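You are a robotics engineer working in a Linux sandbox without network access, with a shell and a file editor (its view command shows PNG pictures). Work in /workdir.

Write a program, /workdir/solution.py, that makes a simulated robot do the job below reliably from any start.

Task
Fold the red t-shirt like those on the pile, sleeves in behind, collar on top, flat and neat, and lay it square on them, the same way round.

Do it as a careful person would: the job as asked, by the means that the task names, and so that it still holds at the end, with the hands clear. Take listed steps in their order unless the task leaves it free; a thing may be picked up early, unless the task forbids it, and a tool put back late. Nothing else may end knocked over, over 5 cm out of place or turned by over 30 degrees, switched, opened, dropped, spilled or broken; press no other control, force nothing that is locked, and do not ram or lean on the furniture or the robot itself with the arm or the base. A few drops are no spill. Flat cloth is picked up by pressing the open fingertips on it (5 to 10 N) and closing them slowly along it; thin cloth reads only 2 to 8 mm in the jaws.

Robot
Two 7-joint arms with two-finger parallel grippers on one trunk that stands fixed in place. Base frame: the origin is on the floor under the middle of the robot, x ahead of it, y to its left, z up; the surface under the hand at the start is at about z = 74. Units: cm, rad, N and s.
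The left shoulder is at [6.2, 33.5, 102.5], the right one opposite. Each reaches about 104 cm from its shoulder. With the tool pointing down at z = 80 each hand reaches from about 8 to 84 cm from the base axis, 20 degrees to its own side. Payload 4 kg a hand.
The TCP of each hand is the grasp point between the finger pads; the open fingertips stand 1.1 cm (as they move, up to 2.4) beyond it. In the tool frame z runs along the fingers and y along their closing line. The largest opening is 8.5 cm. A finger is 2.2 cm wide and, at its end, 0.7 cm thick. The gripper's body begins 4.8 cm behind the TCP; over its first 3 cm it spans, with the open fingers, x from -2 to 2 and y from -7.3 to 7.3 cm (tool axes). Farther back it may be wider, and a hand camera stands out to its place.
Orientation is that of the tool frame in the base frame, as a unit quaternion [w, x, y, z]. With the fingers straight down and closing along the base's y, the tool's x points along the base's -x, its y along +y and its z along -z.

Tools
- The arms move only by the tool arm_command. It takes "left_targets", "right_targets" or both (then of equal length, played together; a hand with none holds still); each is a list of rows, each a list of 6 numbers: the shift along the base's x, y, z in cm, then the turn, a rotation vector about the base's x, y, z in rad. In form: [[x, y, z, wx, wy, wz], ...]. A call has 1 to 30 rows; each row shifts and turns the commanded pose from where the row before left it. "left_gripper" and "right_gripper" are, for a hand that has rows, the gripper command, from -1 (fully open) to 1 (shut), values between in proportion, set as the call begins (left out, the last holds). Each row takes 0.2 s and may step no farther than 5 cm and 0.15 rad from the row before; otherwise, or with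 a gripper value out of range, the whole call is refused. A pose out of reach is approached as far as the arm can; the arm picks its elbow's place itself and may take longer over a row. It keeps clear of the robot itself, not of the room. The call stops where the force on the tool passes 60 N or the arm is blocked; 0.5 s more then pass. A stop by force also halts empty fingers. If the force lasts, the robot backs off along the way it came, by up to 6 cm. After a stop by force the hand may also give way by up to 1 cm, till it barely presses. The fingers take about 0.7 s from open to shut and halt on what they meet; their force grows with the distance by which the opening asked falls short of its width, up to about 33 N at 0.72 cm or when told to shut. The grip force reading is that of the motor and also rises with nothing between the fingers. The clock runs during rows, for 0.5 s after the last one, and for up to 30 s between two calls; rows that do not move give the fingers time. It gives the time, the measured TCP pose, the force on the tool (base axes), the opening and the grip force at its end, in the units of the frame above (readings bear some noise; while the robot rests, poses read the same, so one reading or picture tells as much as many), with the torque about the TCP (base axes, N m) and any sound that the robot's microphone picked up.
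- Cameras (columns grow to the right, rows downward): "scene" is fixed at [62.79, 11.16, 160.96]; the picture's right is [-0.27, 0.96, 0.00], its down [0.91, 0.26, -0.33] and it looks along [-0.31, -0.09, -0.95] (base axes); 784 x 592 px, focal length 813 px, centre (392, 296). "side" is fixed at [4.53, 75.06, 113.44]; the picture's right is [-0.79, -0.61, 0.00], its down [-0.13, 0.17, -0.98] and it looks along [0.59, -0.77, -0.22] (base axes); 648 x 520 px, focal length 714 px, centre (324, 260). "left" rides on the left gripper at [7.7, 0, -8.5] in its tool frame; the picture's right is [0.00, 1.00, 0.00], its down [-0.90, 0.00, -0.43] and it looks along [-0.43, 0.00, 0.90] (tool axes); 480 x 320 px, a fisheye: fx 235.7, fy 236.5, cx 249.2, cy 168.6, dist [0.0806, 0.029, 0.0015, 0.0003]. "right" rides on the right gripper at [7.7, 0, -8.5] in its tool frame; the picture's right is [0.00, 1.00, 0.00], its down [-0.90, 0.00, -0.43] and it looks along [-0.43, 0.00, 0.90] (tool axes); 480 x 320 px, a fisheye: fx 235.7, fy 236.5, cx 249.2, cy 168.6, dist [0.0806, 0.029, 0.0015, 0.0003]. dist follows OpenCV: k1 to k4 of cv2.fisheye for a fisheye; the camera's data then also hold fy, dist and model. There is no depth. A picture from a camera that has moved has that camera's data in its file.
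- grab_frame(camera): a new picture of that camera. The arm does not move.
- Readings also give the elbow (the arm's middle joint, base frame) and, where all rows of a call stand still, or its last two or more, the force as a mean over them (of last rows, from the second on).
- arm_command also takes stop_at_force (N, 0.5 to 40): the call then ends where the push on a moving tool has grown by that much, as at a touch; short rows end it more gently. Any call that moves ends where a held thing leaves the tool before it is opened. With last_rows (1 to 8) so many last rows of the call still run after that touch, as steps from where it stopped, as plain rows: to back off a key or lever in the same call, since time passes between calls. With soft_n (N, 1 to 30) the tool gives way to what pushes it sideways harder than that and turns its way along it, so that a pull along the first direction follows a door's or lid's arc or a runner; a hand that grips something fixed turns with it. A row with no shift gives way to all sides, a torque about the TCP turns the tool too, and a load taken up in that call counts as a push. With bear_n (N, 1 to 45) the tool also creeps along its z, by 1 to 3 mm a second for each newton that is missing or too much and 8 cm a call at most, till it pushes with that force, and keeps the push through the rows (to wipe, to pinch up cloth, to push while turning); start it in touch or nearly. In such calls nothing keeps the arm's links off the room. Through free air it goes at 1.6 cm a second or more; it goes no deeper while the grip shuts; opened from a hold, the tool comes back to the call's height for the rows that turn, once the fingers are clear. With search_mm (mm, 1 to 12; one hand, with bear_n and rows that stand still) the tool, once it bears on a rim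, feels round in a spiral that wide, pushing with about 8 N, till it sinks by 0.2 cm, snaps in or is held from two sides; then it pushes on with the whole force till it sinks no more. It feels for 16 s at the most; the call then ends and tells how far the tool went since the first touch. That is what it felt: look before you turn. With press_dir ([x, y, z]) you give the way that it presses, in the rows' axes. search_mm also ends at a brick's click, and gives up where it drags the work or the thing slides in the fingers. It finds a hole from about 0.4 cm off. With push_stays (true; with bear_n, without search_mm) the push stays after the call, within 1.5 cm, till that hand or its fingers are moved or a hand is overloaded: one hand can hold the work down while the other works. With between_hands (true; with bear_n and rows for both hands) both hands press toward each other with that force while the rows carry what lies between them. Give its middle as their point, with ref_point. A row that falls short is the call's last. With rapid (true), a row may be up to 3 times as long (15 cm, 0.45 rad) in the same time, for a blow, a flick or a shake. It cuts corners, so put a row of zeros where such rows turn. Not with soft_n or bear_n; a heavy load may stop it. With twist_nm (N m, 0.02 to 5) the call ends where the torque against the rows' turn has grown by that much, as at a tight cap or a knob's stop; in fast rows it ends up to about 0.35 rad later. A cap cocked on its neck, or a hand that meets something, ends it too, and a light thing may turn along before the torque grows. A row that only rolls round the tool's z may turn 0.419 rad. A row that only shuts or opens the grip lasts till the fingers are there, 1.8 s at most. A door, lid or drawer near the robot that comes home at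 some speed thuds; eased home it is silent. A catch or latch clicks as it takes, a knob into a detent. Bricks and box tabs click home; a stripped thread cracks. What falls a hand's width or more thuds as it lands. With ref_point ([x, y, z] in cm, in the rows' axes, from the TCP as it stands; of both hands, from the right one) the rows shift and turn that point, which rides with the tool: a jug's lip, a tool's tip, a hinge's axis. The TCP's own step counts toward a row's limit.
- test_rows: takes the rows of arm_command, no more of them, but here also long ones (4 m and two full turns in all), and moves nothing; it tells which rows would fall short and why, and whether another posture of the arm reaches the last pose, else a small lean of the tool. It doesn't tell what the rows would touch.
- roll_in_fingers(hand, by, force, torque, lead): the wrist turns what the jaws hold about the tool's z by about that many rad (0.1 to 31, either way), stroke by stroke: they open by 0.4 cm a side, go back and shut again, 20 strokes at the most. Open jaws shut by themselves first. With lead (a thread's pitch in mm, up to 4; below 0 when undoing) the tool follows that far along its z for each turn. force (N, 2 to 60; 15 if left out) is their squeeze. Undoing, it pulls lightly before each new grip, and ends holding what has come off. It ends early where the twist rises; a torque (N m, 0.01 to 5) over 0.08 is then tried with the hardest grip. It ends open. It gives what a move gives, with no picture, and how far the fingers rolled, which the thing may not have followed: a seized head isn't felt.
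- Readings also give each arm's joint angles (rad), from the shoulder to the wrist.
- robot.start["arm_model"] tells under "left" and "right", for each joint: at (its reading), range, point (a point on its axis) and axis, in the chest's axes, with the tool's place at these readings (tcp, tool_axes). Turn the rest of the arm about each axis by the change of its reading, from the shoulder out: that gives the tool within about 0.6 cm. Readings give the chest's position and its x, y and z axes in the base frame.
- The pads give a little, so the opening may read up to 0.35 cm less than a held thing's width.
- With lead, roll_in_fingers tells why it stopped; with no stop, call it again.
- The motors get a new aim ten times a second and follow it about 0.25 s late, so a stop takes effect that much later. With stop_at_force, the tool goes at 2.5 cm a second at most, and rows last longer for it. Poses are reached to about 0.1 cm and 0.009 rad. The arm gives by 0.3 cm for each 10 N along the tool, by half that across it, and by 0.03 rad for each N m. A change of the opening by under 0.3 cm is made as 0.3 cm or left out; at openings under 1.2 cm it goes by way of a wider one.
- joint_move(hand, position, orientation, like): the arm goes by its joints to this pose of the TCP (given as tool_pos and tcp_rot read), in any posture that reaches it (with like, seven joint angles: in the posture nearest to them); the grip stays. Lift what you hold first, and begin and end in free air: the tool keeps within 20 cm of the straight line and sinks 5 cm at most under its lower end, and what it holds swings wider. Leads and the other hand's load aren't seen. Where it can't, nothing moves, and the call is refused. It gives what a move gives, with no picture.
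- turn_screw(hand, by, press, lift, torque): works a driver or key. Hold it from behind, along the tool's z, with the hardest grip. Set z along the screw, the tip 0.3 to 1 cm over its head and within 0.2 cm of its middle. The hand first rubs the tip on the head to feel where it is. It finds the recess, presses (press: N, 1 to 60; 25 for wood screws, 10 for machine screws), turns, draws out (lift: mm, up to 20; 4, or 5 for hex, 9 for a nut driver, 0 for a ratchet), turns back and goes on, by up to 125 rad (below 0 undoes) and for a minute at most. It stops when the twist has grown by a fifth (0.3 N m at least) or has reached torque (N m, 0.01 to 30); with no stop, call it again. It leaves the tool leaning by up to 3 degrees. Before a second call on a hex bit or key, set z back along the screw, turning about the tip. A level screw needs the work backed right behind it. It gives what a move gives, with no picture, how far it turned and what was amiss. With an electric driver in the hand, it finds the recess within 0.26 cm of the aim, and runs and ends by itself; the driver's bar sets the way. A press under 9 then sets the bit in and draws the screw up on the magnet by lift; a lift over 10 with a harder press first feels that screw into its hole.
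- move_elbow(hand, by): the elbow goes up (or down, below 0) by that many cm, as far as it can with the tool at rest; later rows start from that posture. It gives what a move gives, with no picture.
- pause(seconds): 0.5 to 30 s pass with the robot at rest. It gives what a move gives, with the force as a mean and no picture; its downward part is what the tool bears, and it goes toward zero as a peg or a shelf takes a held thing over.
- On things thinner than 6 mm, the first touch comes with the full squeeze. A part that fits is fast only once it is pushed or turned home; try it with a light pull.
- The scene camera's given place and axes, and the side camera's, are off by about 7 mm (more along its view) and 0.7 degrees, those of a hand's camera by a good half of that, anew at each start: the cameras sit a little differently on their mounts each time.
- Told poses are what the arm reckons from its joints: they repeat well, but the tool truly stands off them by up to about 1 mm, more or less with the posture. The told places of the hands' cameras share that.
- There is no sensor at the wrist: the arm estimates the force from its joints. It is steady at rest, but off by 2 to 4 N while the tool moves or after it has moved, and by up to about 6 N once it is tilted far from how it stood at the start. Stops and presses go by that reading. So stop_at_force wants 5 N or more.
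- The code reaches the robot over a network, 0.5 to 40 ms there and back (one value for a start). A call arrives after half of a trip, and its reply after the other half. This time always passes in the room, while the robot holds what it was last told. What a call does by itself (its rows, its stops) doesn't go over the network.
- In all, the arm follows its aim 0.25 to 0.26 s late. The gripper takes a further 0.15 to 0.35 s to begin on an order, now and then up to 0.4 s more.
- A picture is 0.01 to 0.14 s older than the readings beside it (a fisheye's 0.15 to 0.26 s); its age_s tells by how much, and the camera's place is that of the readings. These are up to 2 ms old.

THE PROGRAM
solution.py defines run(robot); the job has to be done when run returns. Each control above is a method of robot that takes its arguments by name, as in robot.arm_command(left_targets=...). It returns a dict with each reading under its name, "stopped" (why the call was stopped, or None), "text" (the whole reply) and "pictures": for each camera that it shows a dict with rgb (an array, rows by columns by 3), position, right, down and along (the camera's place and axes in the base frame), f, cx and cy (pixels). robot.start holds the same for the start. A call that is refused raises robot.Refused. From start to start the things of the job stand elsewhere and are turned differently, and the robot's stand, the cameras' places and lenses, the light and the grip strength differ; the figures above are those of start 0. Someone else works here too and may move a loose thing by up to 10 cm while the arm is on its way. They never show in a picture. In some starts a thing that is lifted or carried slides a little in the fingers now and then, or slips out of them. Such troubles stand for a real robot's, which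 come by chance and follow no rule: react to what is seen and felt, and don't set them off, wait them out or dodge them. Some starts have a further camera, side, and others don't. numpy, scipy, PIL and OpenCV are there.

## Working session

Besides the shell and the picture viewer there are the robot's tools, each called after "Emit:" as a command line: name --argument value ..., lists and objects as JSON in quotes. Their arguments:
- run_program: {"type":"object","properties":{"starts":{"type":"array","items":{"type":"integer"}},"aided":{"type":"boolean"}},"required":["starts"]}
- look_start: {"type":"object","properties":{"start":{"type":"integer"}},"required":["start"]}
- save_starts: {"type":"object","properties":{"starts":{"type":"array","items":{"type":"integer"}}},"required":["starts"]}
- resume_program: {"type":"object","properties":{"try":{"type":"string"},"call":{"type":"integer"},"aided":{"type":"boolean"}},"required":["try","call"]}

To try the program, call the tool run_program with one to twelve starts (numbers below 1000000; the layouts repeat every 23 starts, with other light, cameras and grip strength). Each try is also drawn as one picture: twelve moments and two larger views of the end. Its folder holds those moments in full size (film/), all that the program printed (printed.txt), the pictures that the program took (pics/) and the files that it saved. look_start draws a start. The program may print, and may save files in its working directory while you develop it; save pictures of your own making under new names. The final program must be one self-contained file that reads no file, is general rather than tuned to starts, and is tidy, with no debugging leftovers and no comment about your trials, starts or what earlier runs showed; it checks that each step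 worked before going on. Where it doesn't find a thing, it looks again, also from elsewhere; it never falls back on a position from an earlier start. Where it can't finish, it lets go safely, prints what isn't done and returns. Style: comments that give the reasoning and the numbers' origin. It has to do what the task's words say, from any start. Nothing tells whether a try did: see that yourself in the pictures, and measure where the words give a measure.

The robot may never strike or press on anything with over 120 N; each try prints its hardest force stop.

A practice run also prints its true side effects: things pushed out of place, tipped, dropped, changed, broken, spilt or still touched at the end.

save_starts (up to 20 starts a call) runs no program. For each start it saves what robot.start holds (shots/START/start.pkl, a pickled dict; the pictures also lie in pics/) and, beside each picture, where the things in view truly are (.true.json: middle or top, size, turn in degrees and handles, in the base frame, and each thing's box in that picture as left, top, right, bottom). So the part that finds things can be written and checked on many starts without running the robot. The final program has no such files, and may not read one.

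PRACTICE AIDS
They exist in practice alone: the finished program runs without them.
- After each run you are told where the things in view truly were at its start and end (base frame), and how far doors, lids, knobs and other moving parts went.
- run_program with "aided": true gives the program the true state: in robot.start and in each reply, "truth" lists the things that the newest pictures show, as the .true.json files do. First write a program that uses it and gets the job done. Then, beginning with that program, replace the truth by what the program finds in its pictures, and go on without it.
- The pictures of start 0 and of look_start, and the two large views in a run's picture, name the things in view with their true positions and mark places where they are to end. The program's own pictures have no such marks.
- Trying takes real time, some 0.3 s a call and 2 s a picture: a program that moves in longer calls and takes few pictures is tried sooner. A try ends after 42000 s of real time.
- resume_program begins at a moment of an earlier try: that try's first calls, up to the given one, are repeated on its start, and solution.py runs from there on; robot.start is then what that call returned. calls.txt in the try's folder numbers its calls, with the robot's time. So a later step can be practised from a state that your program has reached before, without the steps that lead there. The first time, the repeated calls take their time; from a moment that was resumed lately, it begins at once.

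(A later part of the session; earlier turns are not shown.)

```bash
cd /workdir; cat w/p3.py; cat w/p4.py; cat w/q3.py; cat w/mock2.py; ls runs | tail -30; ls runs/019_start49 | head -80
```

```text
import pickle,time,sys
for f in ('a_motion','b_vision','c_job'): exec(open(f'/workdir/w/{f}.py').read())
exec(sys.argv[1])
for k in map(int,sys.argv[2:]):
    try: d=pickle.load(open(f'/workdir/w/scenes/{k}.pkl','rb'))
    except: d=dict(hull=np.array([(27,-73),(97,-73),(97,63),(27,63)]),pile=np.array([47.5,-30.7,-.03]))
    (cx,cy),(w,h),a=cv2.minAreaRect(np.float32(d['hull'])); table=Box(np.array([cx,cy,np.radians(a)]),w,h); pile=Box(d['pile'],21.7,18)
    P=Planner(table,pile); t0=time.time()
    c=mirrored([(HALF + 2, 16), (0, 17), (-10, 22), (-HALF - 4, 14)])
    f=lambda p: side_by_side(p, 20, 13.5, 1) + side_by_side(p, -28, 13.5, 44)
    p=P.best_place(c,f,lambda p: least(P.fold_costs(p,[])))[None]
    print(k,p[0].round(1),'room %.1f lay %.1f'%(P.crowding(p,along_line(c+c[:1],7))[0],f(p)[0]),end=' ')
    taken=[]
    for i in range(3):
        fc=P.fold_costs(p,taken); w=cheapest(fc); print(w,least(fc).round(1),end=' '); taken.append(w[0]); p=np.c_[placed(p,(0,w[0]*w[1])),p[:,2]]
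    print(P.packet_costs(p).round(1),'%.0fs'%(time.time()-t0),flush=True)
import resource; print('MB',resource.getrusage(0).ru_maxrss//1024)
import pickle,time,sys
for f in ('a_motion','b_vision','c_job'): exec(open(f'/workdir/w/{f}.py').read())
ims=[]
FLAT=mirrored([(21.5,0),(21.5,15.3),(-3.3,15.3),(-2.6,19.8),(-11,24.2),(-17.3,13),(-20.3,6.4),(-21.5,5.3),(-19.9,0)])
for a in sys.argv[1:]:
    k,*ps=a.split(':'); d=pickle.load(open(f'/workdir/w/scenes/{k}.pkl','rb'))
    im=np.full((480,640,3),255,np.uint8); px=lambda p:np.int32(np.c_[320-3*np.atleast_2d(p)[:,1],440-3*np.atleast_2d(p)[:,0]])
    cv2.polylines(im,[px(np.array(d['hull'],float))],1,(0,100,200),1); cv2.fillPoly(im,[px(placed(d['pile'],folded_outline(22.9,18.9)))],(150,150,0))
    for h,c in (('left',(255,0,0)),('right',(0,160,0))):
        for r in (2,33,70.8,80.6,89.6): cv2.circle(im,tuple(px(SHOULDER[h][:2])[0].tolist()),int(3*r),c,1)
    for p in ps: cv2.polylines(im,[px(placed(np.array(eval(p),float),FLAT))],1,(0,0,255),1)
    cv2.putText(im,k,(5,20),0,.7,(0,0,0),2); ims.append(im)
while len(ims)%3: ims.append(ims[0]*0)
cv2.imwrite('s.png',np.vstack([np.hstack(ims[i:i+3]) for i in range(0,len(ims),3)]))
import re,sys,numpy as np
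for d in sys.argv[1:]:
    L=open(d+'/log.txt').read().split('\n'); i=[k for k,l in enumerate(L) if l.startswith('## fold_in_half')]
    if not i: continue
    i=i[0]; p=[l for l in L[:i] if l.startswith('   = place')][-1]; pl=np.array(eval(re.search(r'\[.*?\]',p)[0]))
    R=np.array([[np.cos(pl[2]),np.sin(pl[2])],[-np.sin(pl[2]),np.cos(pl[2])]]); f=lambda q:np.c_[(np.atleast_2d(q)[:,:2]-pl[:2])@R.T].round(1).tolist()
    print(d)
    for n,l in [('before',p)]+[(l.split()[0]+l.split()[1][:3],l) for l in L[i:] if l.startswith(('   led','   = packet'))][:2]:
        m=re.search(r'TRUTH c(\[\[.*?\]\]) n(\[.*?\])',l)
        if m: print('  ',n,'hem',f(eval(m[1])[:2]),'tips',f(eval(m[1])[2:]),'neck',f(eval(m[2])))
    g=[l for l in L[i:] if l.startswith('pinch')][0]; print('   pinch',f([eval(x) for x in re.findall(r'\[.*?\]',g)]))
"""stand-in robot with a drawn scene, for catching coding, reach and clearance errors"""
import pickle,json,sys,os,numpy as np,cv2,runpy
from scipy.spatial.transform import Rotation as Rot
SH={'left':np.array([6.2,33.4,102.5]),'right':np.array([6.2,-33.4,102.5])}
U=lambda a:np.array([np.cos(a),np.sin(a)])
def pl(p,pts): pts=np.array(pts,float); return p[:2]+pts[:,:1]*U(p[2])+pts[:,1:]*U(p[2]+np.pi/2)
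def sym(h): return h+[(a,-b) for a,b in h[::-1]]
FLAT=sym([(-21.5,0),(-21.5,15.3),(3.3,15.3),(2.6,19.8),(11,24.2),(17.3,13),(20.3,6.4),(21.5,5.3),(19.9,0)])
PILE=sym([(-11,0),(-11,8.9),(8.8,8.9),(9.8,6.2),(11,5.1),(9.4,0)])
cc,rr=np.meshgrid(np.arange(480.),np.arange(320.)); a=(cc-249.2)/235.7; b=(rr-168.6)/236.5; td=np.hypot(a,b)+1e-9
T=np.linspace(0,1.4,500); th=np.interp(td,T*(1+.0806*T**2+.029*T**4+.0015*T**6+.0003*T**8),T)
RAY=np.dstack([np.sin(th)*a/td,np.sin(th)*b/td,np.cos(th)])
def segd(a,b,c,d):
    t=np.linspace(0,1,12)[:,None]; return np.linalg.norm((a+(b-a)*t)[:,None]-(c+(d-c)*t)[None],axis=-1).min()
class Robot:
    class Refused(Exception): pass
    def __init__(s,n):
        s.start=pickle.load(open(f'/workdir/shots/{n}/start.pkl','rb')); s.r=dict(s.start); s.r['text']='time'; s.g={'left':8.5,'right':8.5}
        f=f'/workdir/w/scenes/{n}.pkl'
        if os.path.exists(f): d=pickle.load(open(f,'rb')); s.hull,s.pile,s.red=d['hull'],d['pile'],d['heap']
        else: s.hull=np.array([(27,-73),(97,-73),(97,63),(27,63)]); s.pile=np.array([47.5,-30.7,-.03]); s.red=pl(np.array([51,-1,0.]),[(10,-10),(3,12),(-11,3),(-6,-8)])
        s.stage=0; s.name=''; s.worst={}; s.shut={}; s.awake=0; s.last=-9; s.start['truth']=s.truth(); s.start['pictures']={}; s.pose=None; s.high=np.zeros(2)
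    def truth(s): return [dict(name='red t-shirt',own_corners=[[0,0,0]]*4,neck=[0,0,0],lies_open=0,top_z=0),dict(name='folded teal t-shirt',centre=s.pile[:2].tolist(),yaw=np.degrees(s.pile[2])-90)]
    def joint_move(s,hand,position,orientation,like):
        s.r=dict(s.r); s.r[hand+'_tool_pos']=position; s.r[hand+'_tcp_rot']=orientation; s.r[hand+'_joint angles']=like; return s.r
    def move_elbow(s,hand,by): return s.r
    def note(s,k,v):
        if v>s.worst.get(k,(-1e9,))[0]: s.worst[k]=(round(float(v),2),s.name[:9],s.r['time'])
    def limbs(s,h,p,M):
        z=M.as_matrix()[:,2]; w=p-30.95*z; d=w-SH[h]; L=np.linalg.norm(d); s.note('stretch',L); s.note('-near',-L); s.r['time']>4 and s.note('-sing',-np.linalg.norm(d-(0,0,42.1)))
        a=np.arccos(np.clip((L*L+31.45**2-42.1**2)/(2*L*31.45),-1,1)); u=d/L; v=np.array([0,0,1.])-u*u[2]; v/=np.linalg.norm(v)
        fore=u*np.cos(a)-v*np.sin(a); s.note('j6',np.arccos(fore@z))
        ax=np.cross(fore,z); x0=np.cross(z,ax); x=M.as_matrix()[:,0]
        if s.r['time']>8 and np.linalg.norm(ax)>.3: s.note('j7',abs(np.arctan2(np.cross(x0,x)@z,x0@x)))
        for q in ((7.7+2,0,-8.5),(0,6.5,-5.5),(0,-6.5,-5.5)):
            q=p+M.apply(q); s.note('-low',74-q[2])
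        c=p+M.apply((8,0,-9)); hull=np.float32(s.hull)
        for q in (c,p):
            if q[0]>60 or q[1]>45: s.note('outside',-cv2.pointPolygonTest(hull,(float(q[0]),float(q[1])),True))
        return [(p-4*z,w),(w,w-31.45*fore),(p-9*z,c-M.apply((3,0,0)))]
    def arm_command(s,**a):
        r=dict(s.r); r['stopped']=None; P={}; hs=[h for h in SH if h+'_targets' in a]; n=len(a[hs[0]+'_targets']); json.dumps(a)
        for h in SH: q=r[h+'_tcp_rot']; P[h]=[np.array(r[h+'_tool_pos'],float),Rot.from_quat(q[1:]+q[:1])]
        opened=[]
        for h in hs:
            assert len(a[h+'_targets'])==n<=30
            if h+'_gripper' in a:
                assert -1<=a[h+'_gripper']<=1; w=(1-a[h+'_gripper'])*4.25
                if w==0 and P[h][0][2]<82: s.shut[h]=P[h][0][:2]+2.4*P[h][1].apply((0,0,1))[:2]
                elif w>0 and h in s.shut: opened.append(h)
                r[h+'_gripper_width']=w if w>0 else .3
        if len(opened)==2: s.released({h:P[h][0][:2]+2.4*P[h][1].apply((0,0,1))[:2] for h in SH})
        if len(opened)==1 and s.stage==0: s.red=pl(np.r_[P['right'][0][:2],s.dirn],[(2,0),(-30,7),(-42,2),(-30,-7)])
        for h in opened: del s.shut[h]
        for i in range(n):
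            for h in hs:
                w=a[h+'_targets'][i]; k=3 if a.get('rapid') else 1; assert np.linalg.norm(w[:3])<=5*k and np.linalg.norm(w[3:])<=.15*k
                P[h]=[P[h][0]+w[:3],Rot.from_rotvec(w[3:])*P[h][1]]
                if 'stop_at_force' in a:
                    top=78.2 if np.linalg.norm(P[h][0][:2]-s.pile[:2])<9 else 74
                    if P[h][0][2]<top+2.4: P[h][0][2]=top+2.4; r['stopped']='touch'
                elif n==1 and abs(w[2]+.4)<1e-3: P[h][0][2]+=.4
            if len(s.shut)==2 and P['left'][0][2]>100: s.high=(P['left'][0][:2]+P['right'][0][:2])/2
            A,B=(s.limbs(h,*P[h]) for h in SH); G=np.array([[segd(*x,*y) for x in A] for y in B]); s.note("-gap",-G.min()); G.min()<11.5 and os.environ.get("V") and print(s.name,s.r["time"],i,n,G.round(0).tolist(),*[(P[h][0].round(0).tolist(),P[h][1].apply((0,0,1))[:2].round(2).tolist(),P[h][1].apply((1,0,0))[:2].round(1).tolist()) for h in SH])
            if r['stopped']: break
        for h in SH:
            q=P[h][1].as_quat().tolist(); r[h+'_tool_pos']=P[h][0].tolist(); r[h+'_tcp_rot']=q[3:]+q[:3]; r[h+'_elbow']=s.limbs(h,*P[h])[1][1].tolist()
        if len(s.shut)==1 and s.stage==0:
            h=next(iter(s.shut)); p=P[h][0][:2]; d=p-np.array(s.r[h+'_tool_pos'][:2])
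            s.dirn=np.arctan2(d[1],d[0])
            if 84<P[h][0][2]<88 and 4<np.linalg.norm(d)<12: s.red=pl(np.r_[p,np.arctan2(d[1],d[0])],[(0,0),(-30,7),(-42,2),(-30,-7)])
        for h in SH: r[h+'_force']=[0,0,33*max(0,(78.2 if np.linalg.norm(P[h][0][:2]-s.pile[:2])<9 else 74)+2.4-P[h][0][2])]
        dt=.5+.2*n; r['time']=round(r['time']+dt,1)
        if s.shut: s.last=r['time']; s.awake+=dt
        s.r=r; return r
    def released(s,P):
        m=(P['left']+P['right'])/2; d=P['left']-P['right']; t=np.arctan2(d[1],d[0])-np.pi/2; s.stage+=1; s.awake+=2.5
        way=np.sign((m-s.high)@U(t))
        k=1
        if s.stage==1: s.k=k; s.red=pl(np.r_[m,t],np.array([(4,22),(0,17),(1,-20),(-1,-23),(-22,-8),(-22,-12),(-32,-8),(-25,9)])*(1,k))
        if s.stage==2: s.red=pl(np.r_[m,t],np.array(sym([(2,0),(2,22),(-4,16),(-27,15),(-27,0)]))*(way,1))
        if s.stage==3: s.under=way<0; s.pose=np.r_[m-19.8*way*U(t),t]; s.local=np.array(FLAT)*(-way,1); s.red=pl(s.pose,s.local)
    def on_begin(s,m,job): s.name=m
    def on_end(s,m,job):
        if m=='take_side': s.pose=job.place.copy(); s.red=pl(s.pose,s.local)
        if m=='take_side' and job.folded:
            s.pose=job.place.copy(); s.local[:,1]=np.minimum(s.local[:,1],9.4) if job.folded[-1]>0 else np.maximum(s.local[:,1],-9.4); s.red=pl(s.pose,s.local)
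        if m=='fold_in_half': s.red=pl(job.place,np.array(PILE)*(1.02,1.07))
        if m=='lay_on_pile': s.stage=8; s.red=pl(s.pile,PILE)
    def grab_frame(s,camera):
        h=camera; q=s.r[h+'_tcp_rot']; M=Rot.from_quat(q[1:]+q[:1]); pos=s.r[h+'_tool_pos']+M.apply((7.7,0,-8.5))
        ax=M.apply([(0,1,0),(-.903,0,-.43),(-.43,0,.903)]); ray=RAY@ax; im=np.full((320,480,3),(150,145,130),np.uint8)
        for poly,z,col in ((s.hull,74,(200,160,110)),(pl(s.pile,PILE),77.2,(60,140,130)),(s.red,79 if s.stage>=8 else 74.4,(170,65,60))):
            m=np.zeros((2400,2400),np.uint8); cv2.fillPoly(m,[np.int32(np.array(poly)*10+1200)],1)
            t=(z-pos[2])/np.minimum(ray[...,2],-1e-3); xy=np.int32(np.clip((pos[:2]+ray[...,:2]*t[...,None])*10+1200,0,2399)); im[m[xy[...,1],xy[...,0]]>0]=col
        im=np.uint8(np.clip(im+np.random.randn(320,480,3)*3,0,255))
        return {'truth':s.truth(),'pictures':{h:dict(rgb=im,position=pos.tolist(),right=ax[0].tolist(),down=ax[1].tolist(),along=ax[2].tolist(),f=235.7,fy=236.5,cx=249.2,cy=168.6,dist=[.0806,.029,.0015,.0003],model='fisheye')}}
if __name__=='__main__':
    for n in sys.argv[1:]:
        d=f'/tmp/mock/{n}'; os.system(f'rm -rf {d}; mkdir -p {d}'); os.chdir(d)
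        r=Robot(int(n)); runpy.run_path('/workdir/solution.py')['run'](r); print(n,'st',r.stage,'aw',round(r.awake),*[f'{k}={v[0]}@{v[1]}' for k,v in r.worst.items()],*[l[6:].strip().replace(', ',',') for l in open('log.txt') if l.startswith(('place','choice'))],flush=True)
015_start2
015_start22
015_start3
015_start4
015_start5
017_start23
017_start24
017_start25
017_start26
017_start27
017_start33
017_start34
017_start35
017_start36
017_start39
017_start42
017_start45
018_start23
019_start46
019_start47
019_start48
019_start49
019_start50
019_start56
019_start57
019_start58
019_start59
019_start62
019_start65
019_start68
calls.txt
d01_survey.png
d02_pile.png
d03_shirt_survey.png
d04_pinch_draw_out.png
d05_pinch_draw_out.png
d06_shirt_lay_by_corners.png
d07_pinch_lay_by_corners.png
d08_shirt_lay_by_corners.png
d09_pinch_lay_by_hem.png
d10_shirt_lay_by_hem.png
d11_shirt_lay_by_hem.png
d12_pinch_take_side.png
d13_led_take_side_scene.jpg
d14_led_take_side_side.jpg
d15_shirt_take_side.png
d16_take_side_scene.jpg
d17_take_side_side.jpg
d18_pinch_take_side.png
d19_led_take_side_scene.jpg
d20_led_take_side_side.jpg
d21_led_take_side_scene.jpg
d22_led_take_side_side.jpg
d23_shirt_take_side.png
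d24_take_side_scene.jpg
d25_take_side_side.jpg
d26_pinch_take_side.png
d27_led_take_side_scene.jpg
d28_led_take_side_side.jpg
d29_shirt_take_side.png
d30_take_side_scene.jpg
d31_take_side_side.jpg
d32_pinch_fold_in_half.png
d33_led_fold_in_half_scene.jpg
d34_led_fold_in_half_side.jpg
d35_pile.png
d36_shirt_fold_in_half.png
d37_packet_scene.jpg
d38_packet_side.jpg
d39_pinch_lay_on_pile.png
d40_led_lay_on_pile_scene.jpg
d41_led_lay_on_pile_side.jpg
d42_led_lay_on_pile_scene.jpg
d43_led_lay_on_pile_side.jpg
d44_led_lay_on_pile_scene.jpg
d45_led_lay_on_pile_side.jpg
d46_result.png
d47_result_scene.jpg
d48_result_side.jpg
film
film.png
log.txt
pics
printed.txt
solution.py
```

```bash
cd /workdir/w; python3 p4.py 1 19 13 22 4 14; cd /workdir; grep -h -E "^(layout|place|choice)" runs/019_start{47,65,59,68,48,49,58}/log.txt
```

```text
layout 1 {}
place [60.0, 32.0, 0.0] cost 0.0 0.16 0.0
place [60.0, 26.0, 0.0] cost 0.0 0.16
place [64.0, 36.0, -1.0] cost 0.93 4.09 19.31
choice (-1, 14, 'left', 0.4) 19.81
choice (1, 11, 'left', 0.8) 16.25
choice (-1, 0, 'left', 0) 27.93
layout 19 {'SIDE_OPENING': 4.6, 'SCOOP': 0.6}
place [60.0, 38.0, 0.0] cost 0.28 0.64 0.0
place [60.0, 34.0, -0.1] cost 0.46 0.52
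place [64.0, 44.0, -1.0] cost 1.03 10.06 44.75
choice (-1, 14, 'left', 0.8) 54.15
choice (1, 8, 'left', 0.8) 41.05
choice (-1, 6, 'left', 0) 171.37
layout 13 {}
place [72.0, -38.0, 0.7] cost 0.39 2.56 0.0
place [72.0, -38.0, 1.0] cost 0.55 3.32
place [76.0, -36.0, 1.1] cost 6.43 12.13 179.64
choice (-1, 0, 'left', 0) 189.93
choice (1, 14, 'right', 0.8) 169.25
choice (-1, 0, 'right', 0.8) 85.38
layout 22 {'SIDE_OPENING': 4.2, 'SCOOP': 0.8}
place [66.0, 6.0, 0.0] cost 0.0 0.0 0.0
place [64.0, 2.0, 0.0] cost 0.0 0.0
place [70.0, 6.0, 0.7] cost 2.48 1.96 8.69
choice (1, 17, 'right', 0) 12.83
choice (-1, 11, 'right', 0) 15.92
choice (1, 6, 'right', 0) 16.12
layout 2 {'SIDE_OPENING': 4.6, 'SCOOP': 0.6}
place [58.0, -10.0, 0.0] cost 0.0 0.0 0.0
place [56.0, -14.0, 0.0] cost 0.0 0.0
place [62.0, -4.0, 0.5] cost 0.1 0.0 0.64
choice (1, 20, 'right', 0) 11.17
choice (-1, 8, 'right', 0) 5.83
choice (1, 3, 'right', 0) 1.82
layout 3 {'SIDE_OPENING': 4.6, 'SCOOP': 0.6}
place [66.0, 4.0, 0.0] cost 0.0 0.0 0.0
place [56.0, 8.0, 0.0] cost 0.0 0.0
place [58.0, 8.0, 0.5] cost 0.02 0.0 0.59
choice (1, 11, 'right', 0) 0.47
choice (-1, 11, 'right', 0) 0.77
choice (1, 0, 'right', 0) 1.2
layout 12 {}
place [54.0, -14.0, 0.0] cost 0.0 0.0 0.0
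place [56.0, -14.0, 0.0] cost 0.0 0.0
place [58.0, 2.0, -0.5] cost 0.01 0.0 0.0
choice (-1, 11, 'left', 0) 0.08
choice (1, 11, 'left', 0) 0.54
choice (-1, 0, 'left', 0) 0.36
```

View /workdir/w/s.png

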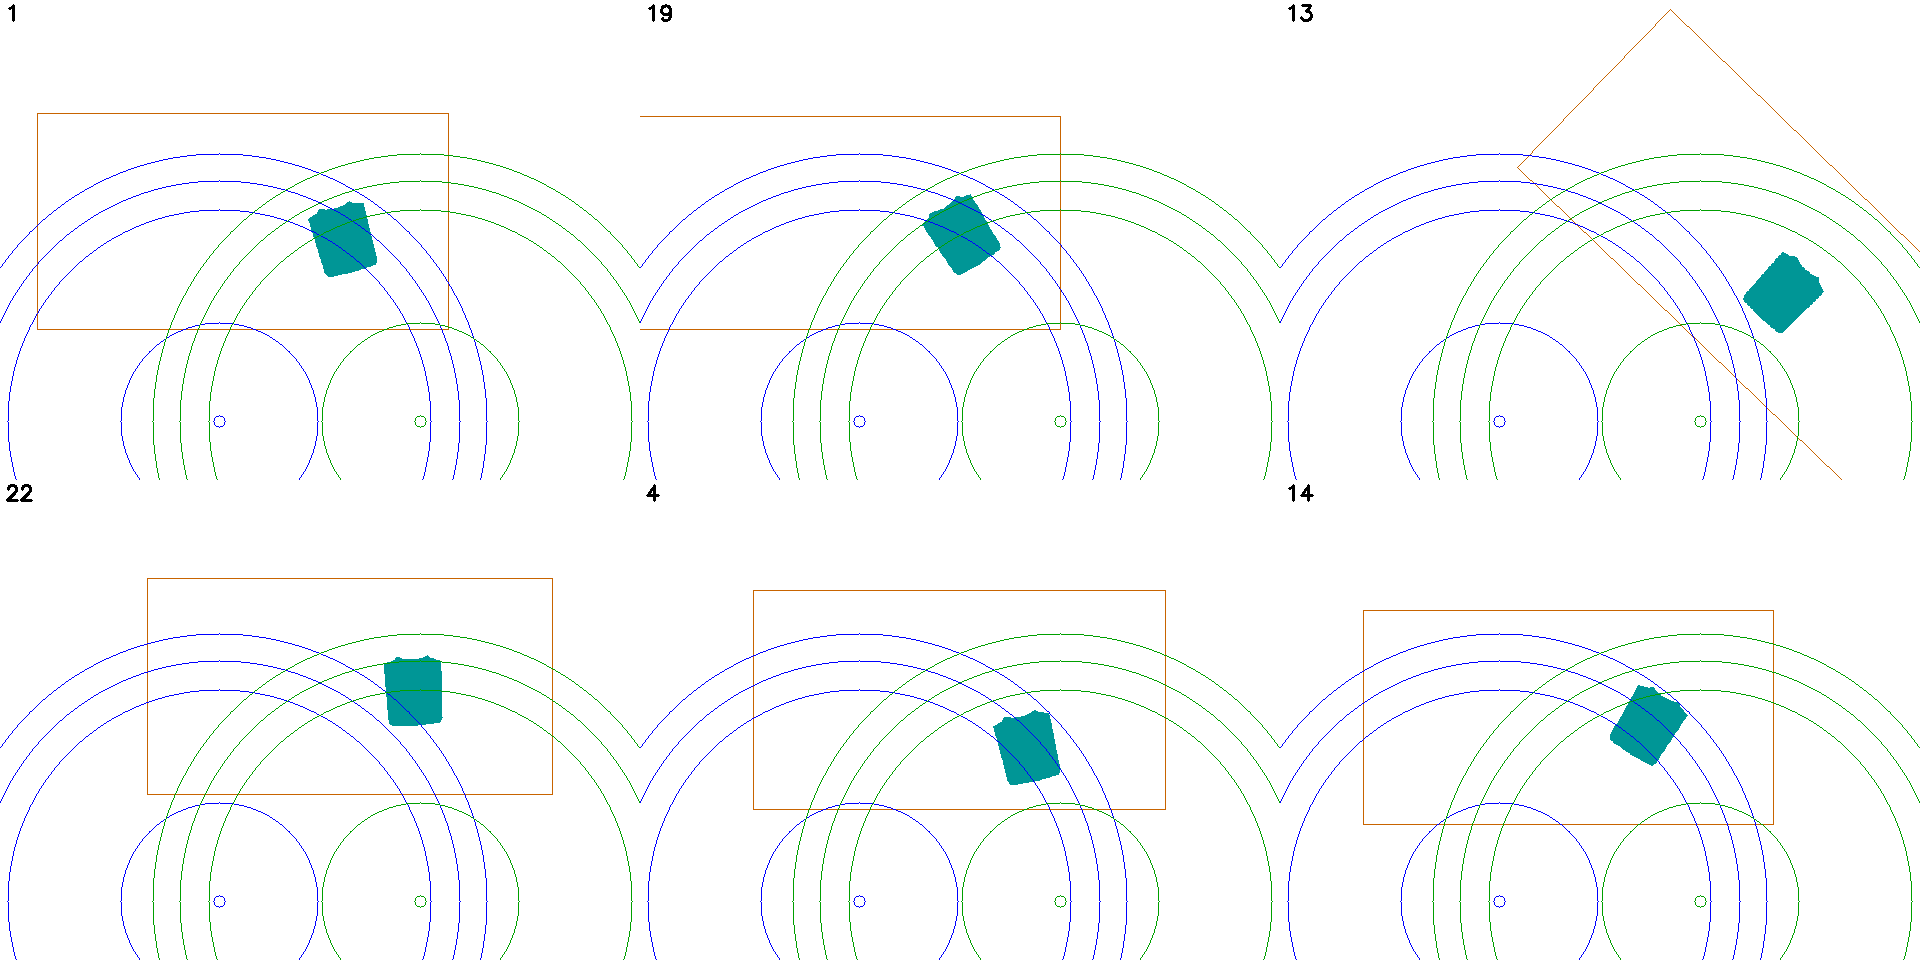

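```bash
cd /workdir; cat > w/q4.py <<'E'
import re,sys,numpy as np
def rel(a,b):
    R=np.array([[np.cos(a[2]),np.sin(a[2])],[-np.sin(a[2]),np.cos(a[2])]]); return np.r_[R@(b[:2]-a[:2]),b[2]-a[2]].round(2).tolist()
for d in sys.argv[1:]:
    out=[];cur=None;stage=''
    for l in open(d+'/log.txt'):
        if l.startswith('##'): stage=l.split()[1]
        if l.startswith('place'): cur=np.array(eval(re.search(r'\[.*?\]',l)[0])); tag='lay'
        if l.startswith('choice'):
            c=eval(re.search(r'\(.*?\)',l)[0]); cur=cur+np.r_[c[0]*c[1]*np.array([-np.sin(cur[2]),np.cos(cur[2])]),0]; tag=str(c[:2])+c[2][0]
        if l.startswith(('   = place','   = packet')):
            p=np.array(eval(re.search(r'\[.*?\]',l)[0])); r=rel(cur,p)
            if tag: out.append((tag if 'place' in l[:12] else 'pk')+str(r).replace(' ',''))
            cur=p; tag='' if 'place' in l[:12] and tag=='lay' else 'x'
    print(d[5:],*out)
E
python3 w/q4.py runs/019_start{47,48,49,58,59,65,68} runs/017*; nproc; free -m
```

```text
019_start47 lay[0.54,0.86,-0.02] (-1, 14)l[0.52,-0.54,0.01] (1, 11)l[2.33,-0.49,-0.03] (-1, 0)l[0.77,-0.79,-0.05] pk[13.98,-0.45,-0.05]
019_start48 lay[2.05,2.04,-0.08] (1, 20)r[0.4,0.72,0.0] (-1, 8)r[0.58,-0.11,-0.01] (1, 3)r[0.83,0.24,0.02] pk[15.37,1.13,0.15]
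019_start49 lay[0.32,0.25,0.02] (1, 11)r[0.5,0.49,0.02] (-1, 11)r[0.89,-0.28,-0.04] (1, 0)r[0.17,0.66,0.02] pk[14.51,0.27,0.05]
019_start58 lay[0.61,0.72,-0.02] (-1, 11)l[1.38,-0.57,-0.06] (1, 11)l[0.66,-0.46,0.04] (-1, 0)l[0.52,-0.19,0.0] pk[14.06,0.18,-0.04]
019_start59 lay[0.3,0.57,-0.04] (-1, 0)l[-0.08,0.14,0.0] (1, 14)r[1.17,0.08,0.03] (-1, 0)r[1.74,-1.22,0.07] pk[14.29,0.23,0.01]
019_start65 lay[0.61,0.83,-0.06] (-1, 14)l[0.99,-0.11,0.03] (1, 8)l[2.68,0.27,-0.12] (-1, 6)l[0.66,-0.55,-0.07] pk[16.53,0.01,0.22]
019_start68 lay[1.56,0.92,-0.04] (1, 17)r[0.79,0.48,0.05] (-1, 11)r[0.39,-0.13,0.0] (1, 6)r[0.74,0.4,0.01] pk[15.65,-0.16,0.13]
2
               total        used        free      shared  buff/cache   available
Mem:            3984         362        3513          13         335        3622
Swap:              0           0           0Traceback (most recent call last):
  File "/workdir/w/q4.py", line 10, in <module>
    c=eval(re.search(r'\(.*?\)',l)[0]); cur=cur+np.r_[c[0]*c[1]*np.array([-np.sin(cur[2]),np.cos(cur[2])]),0]; tag=str(c[:2])+c[2][0]
                                                                                                                              ~^^^
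IndexError: tuple index out of range
```

```bash
cd /workdir; for n in 47 48 49 58 59 65 68; do echo == $n; grep -E "^   = (place|packet|result)" runs/019_start$n/log.txt | sed 's/TRUTH.*top/top/; s/, /,/g' | tail -n +2; tail -1 runs/019_start$n/log.txt; done
```

```text
== 47
   = place [64.98,36.01,-1.02] misfit 0.36 ends [-21.67,21.66] wide [20.95,-20.14] edges [15.3,15.7,15.7,17.8,20.9,15.1] [14.6,16.1,16.6,18.4,20.3,17.8] top 77.1
   = place [52.86,27.96,-1.01] misfit 0.48 ends [-21.86,21.58] wide [23.39,-17.13] edges [15.1,15.6,15.9,20.8,23.0,17.5] [15.9,16.6,16.7,16.6,13.5,10.2] top 75.9
   = place [63.0,31.58,-1.04] misfit 0.36 ends [-21.35,22.84] wide [10.59,-24.74] edges [6.9,8.0,8.0,8.1,8.2,10.2] [14.7,15.3,15.7,21.1,24.0,17.5] top 77.6
   = place [62.71,30.52,-1.09] misfit 0.49 ends [-21.37,21.58] wide [9.67,-8.84] edges [8.1,8.6,8.4,8.1,7.6,9.8] [8.7,8.7,8.9,8.8,8.9,8.8] top 77.7
   = packet [68.78,17.92,-1.14] size 20.65 20.27 misfit 0.78 edges [1.0,9.9,9.9,9.6] [10.1,8.9,8.0,8.3] top 80.2
   = result lo [-15.08,-10.26] hi [8.11,14.57] pile [10.81,8.97] area 408.72 top 85.1
END real 9065
== 48
   = place [62.85,-1.05,0.42] misfit 0.36 ends [-21.48,22.03] wide [18.78,-19.53] edges [14.7,16.0,16.6,18.1,18.3,16.6] [14.9,15.7,15.7,19.1,19.8,16.5] top 77.0
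   = place [54.77,18.03,0.42] misfit 0.41 ends [-21.24,21.91] wide [19.44,-24.57] edges [15.6,16.1,16.8,19.2,19.0,16.4] [15.3,15.9,15.9,21.1,24.4,17.1] top 76.4
   = place [58.61,10.86,0.41] misfit 0.18 ends [-21.36,22.35] wide [19.92,-9.96] edges [15.2,15.5,15.7,18.6,19.0,16.1] [10.2,9.7,9.2,9.2,9.0,9.0] top 77.3
   = place [58.08,14.16,0.43] misfit 0.2 ends [-21.4,22.41] wide [9.56,-9.49] edges [9.6,9.5,9.2,9.1,9.4,9.5] [9.5,9.5,9.3,9.3,9.2,9.2] top 77.9
   = packet [71.58,21.59,0.58] size 23.14 21.15 misfit 0.32 edges [10.4,10.1,9.6,9.2] [9.0,10.6,10.8,10.0] top 78.2
   = result lo [-10.92,-10.72] hi [11.29,11.65] pile [10.89,8.98] area 420.12 top 82.0
END real 8376
== 49
   = place [58.25,8.33,0.52] misfit 0.37 ends [-21.7,21.99] wide [20.78,-19.65] edges [14.6,15.9,16.4,20.8,19.3,16.3] [15.4,16.0,15.8,19.9,19.3,15.8] top 77.4
   = place [52.97,18.55,0.54] misfit 0.39 ends [-21.36,22.05] wide [20.84,-24.59] edges [15.3,16.0,16.6,20.8,20.2,16.0] [15.6,15.9,16.2,21.5,24.1,17.0] top 76.2
   = place [59.53,9.33,0.5] misfit 0.24 ends [-21.27,21.85] wide [23.04,-9.17] edges [14.8,15.4,15.5,20.7,23.0,16.3] [8.6,9.1,8.9,8.7,8.9,9.2] top 76.6
   = place [59.36,9.99,0.52] misfit 0.48 ends [-21.61,21.73] wide [8.51,-8.86] edges [8.3,8.4,8.3,8.3,8.2,8.6] [8.5,8.9,8.8,8.4,8.3,8.3] top 77.2
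   = packet [71.82,17.43,0.57] size 23.33 17.25 misfit 0.23 edges [7.6,8.6,8.6,8.8] [8.2,8.6,8.4,8.4] top 77.3
   = result lo [-10.95,-9.52] hi [11.78,8.47] pile [10.85,8.92] area 371.8 top 81.9
END real 8538
== 58
   = place [58.96,2.5,-0.52] misfit 0.36 ends [-21.75,22.09] wide [19.74,-22.97] edges [15.6,15.9,16.1,18.8,18.5,14.8] [15.7,16.0,16.3,21.0,22.7,16.7] top 76.6
   = place [54.41,-8.23,-0.58] misfit 0.42 ends [-21.6,21.96] wide [23.64,-23.32] edges [15.5,16.3,16.4,21.8,23.0,16.9] [15.5,16.1,16.2,20.9,23.5,16.9] top 76.4
   = place [60.74,0.22,-0.54] misfit 0.2 ends [-21.62,21.66] wide [10.2,-23.01] edges [9.2,10.2,9.9,9.9,10.2,10.1] [15.2,15.5,15.4,20.0,22.6,17.3] top 77.7
   = place [61.09,-0.21,-0.54] misfit 0.26 ends [-21.9,21.68] wide [9.05,-8.98] edges [8.3,9.3,9.1,9.0,9.1,8.8] [9.0,9.0,9.0,8.9,8.8,8.7] top 77.5
   = packet [73.24,-7.28,-0.58] size 22.36 18.65 misfit 0.26 edges [9.0,9.2,9.4,9.4] [9.3,9.5,9.6,9.2] top 77.6
   = result lo [-10.5,-10.12] hi [11.69,9.56] pile [10.74,8.93] area 408.0 top 81.7
END real 8487
== 59
   = place [75.76,-35.53,1.06] misfit 0.33 ends [-21.37,21.98] wide [19.32,-19.68] edges [15.4,16.1,16.5,18.0,18.8,17.7] [15.1,15.7,15.8,18.1,19.7,16.2] top 77.5
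   = place [75.6,-35.53,1.06] misfit 0.33 ends [-21.32,22.07] wide [19.27,-19.89] edges [15.4,16.1,16.3,18.0,18.7,17.6] [15.2,15.7,15.9,18.3,20.1,16.3] top 77.5
   = place [63.89,-27.63,1.09] misfit 0.21 ends [-21.05,21.79] wide [8.82,-23.82] edges [8.5,8.7,8.4,8.5,8.8,9.0] [14.9,15.3,15.6,19.8,24.1,15.5] top 77.1
   = place [65.78,-26.65,1.16] misfit 0.73 ends [-21.65,22.33] wide [9.01,-8.38] edges [9.0,9.0,8.8,8.8,9.0,9.2] [8.6,7.7,7.0,6.6,6.4,6.2] top 77.5
   = packet [71.27,-13.46,1.17] size 23.11 17.09 misfit 0.26 edges [8.4,8.5,8.3,8.4] [7.1,8.8,8.5,8.2] top 77.7
   = result lo [-10.46,-9.23] hi [9.3,9.06] pile [10.7,8.89] area 308.92 top 83.0
END real 8244
== 65
   = place [65.07,43.98,-1.06] misfit 0.34 ends [-21.71,21.85] wide [19.27,-24.85] edges [15.4,15.7,15.5,18.7,18.5,14.6] [14.9,15.8,16.2,21.9,25.1,16.7] top 77.0
   = place [53.24,36.22,-1.03] misfit 0.46 ends [-21.87,21.65] wide [23.77,-16.94] edges [15.4,15.4,16.0,21.1,23.9,17.8] [15.7,16.3,16.7,16.8,14.0,10.6] top 75.9
   = place [61.71,38.18,-1.15] misfit 0.52 ends [-20.84,22.44] wide [8.97,-24.84] edges [7.2,6.9,7.2,7.2,7.7,9.0] [14.3,15.1,15.9,21.8,24.8,17.8] top 76.9
   = place [56.0,34.9,-1.22] misfit 0.7 ends [-20.76,21.33] wide [9.04,-8.99] edges [8.8,7.8,7.9,8.0,8.7,9.0] [8.3,9.0,9.0,8.7,8.8,8.5] top 77.6
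   = packet [61.69,19.38,-1.0] size 21.87 19.03 misfit 0.88 edges [6.4,8.7,8.2,7.2] [10.3,10.3,10.5,10.1] top 79.5
   = result lo [-11.46,-10.89] hi [9.83,10.95] pile [10.78,8.98] area 369.12 top 84.9
END real 8603
== 68
   = place [70.66,7.79,0.67] misfit 0.35 ends [-21.7,22.0] wide [19.5,-20.04] edges [14.4,15.6,15.8,19.6,18.7,15.6] [15.0,15.5,15.8,18.2,19.6,17.5] top 77.6
   = place [60.43,21.98,0.72] misfit 0.34 ends [-21.4,21.62] wide [20.25,-24.26] edges [15.1,15.9,16.4,20.4,19.5,13.9] [15.4,15.6,15.8,20.8,23.8,17.0] top 76.1
   = place [68.06,13.87,0.72] misfit 0.34 ends [-21.34,22.03] wide [22.48,-8.97] edges [14.4,15.2,15.7,20.6,22.4,16.8] [9.1,8.9,8.9,8.8,8.9,8.8] top 77.1
   = place [64.39,19.17,0.73] misfit 0.18 ends [-21.54,21.77] wide [9.5,-9.34] edges [9.5,9.4,9.1,8.8,8.9,9.1] [9.4,9.4,9.3,9.1,8.9,8.9] top 77.1
   = packet [76.16,29.49,0.86] size 23.28 19.96 misfit 0.27 edges [9.8,10.1,9.9,9.4] [8.5,10.1,9.8,9.0] top 77.5
END real 7815
```

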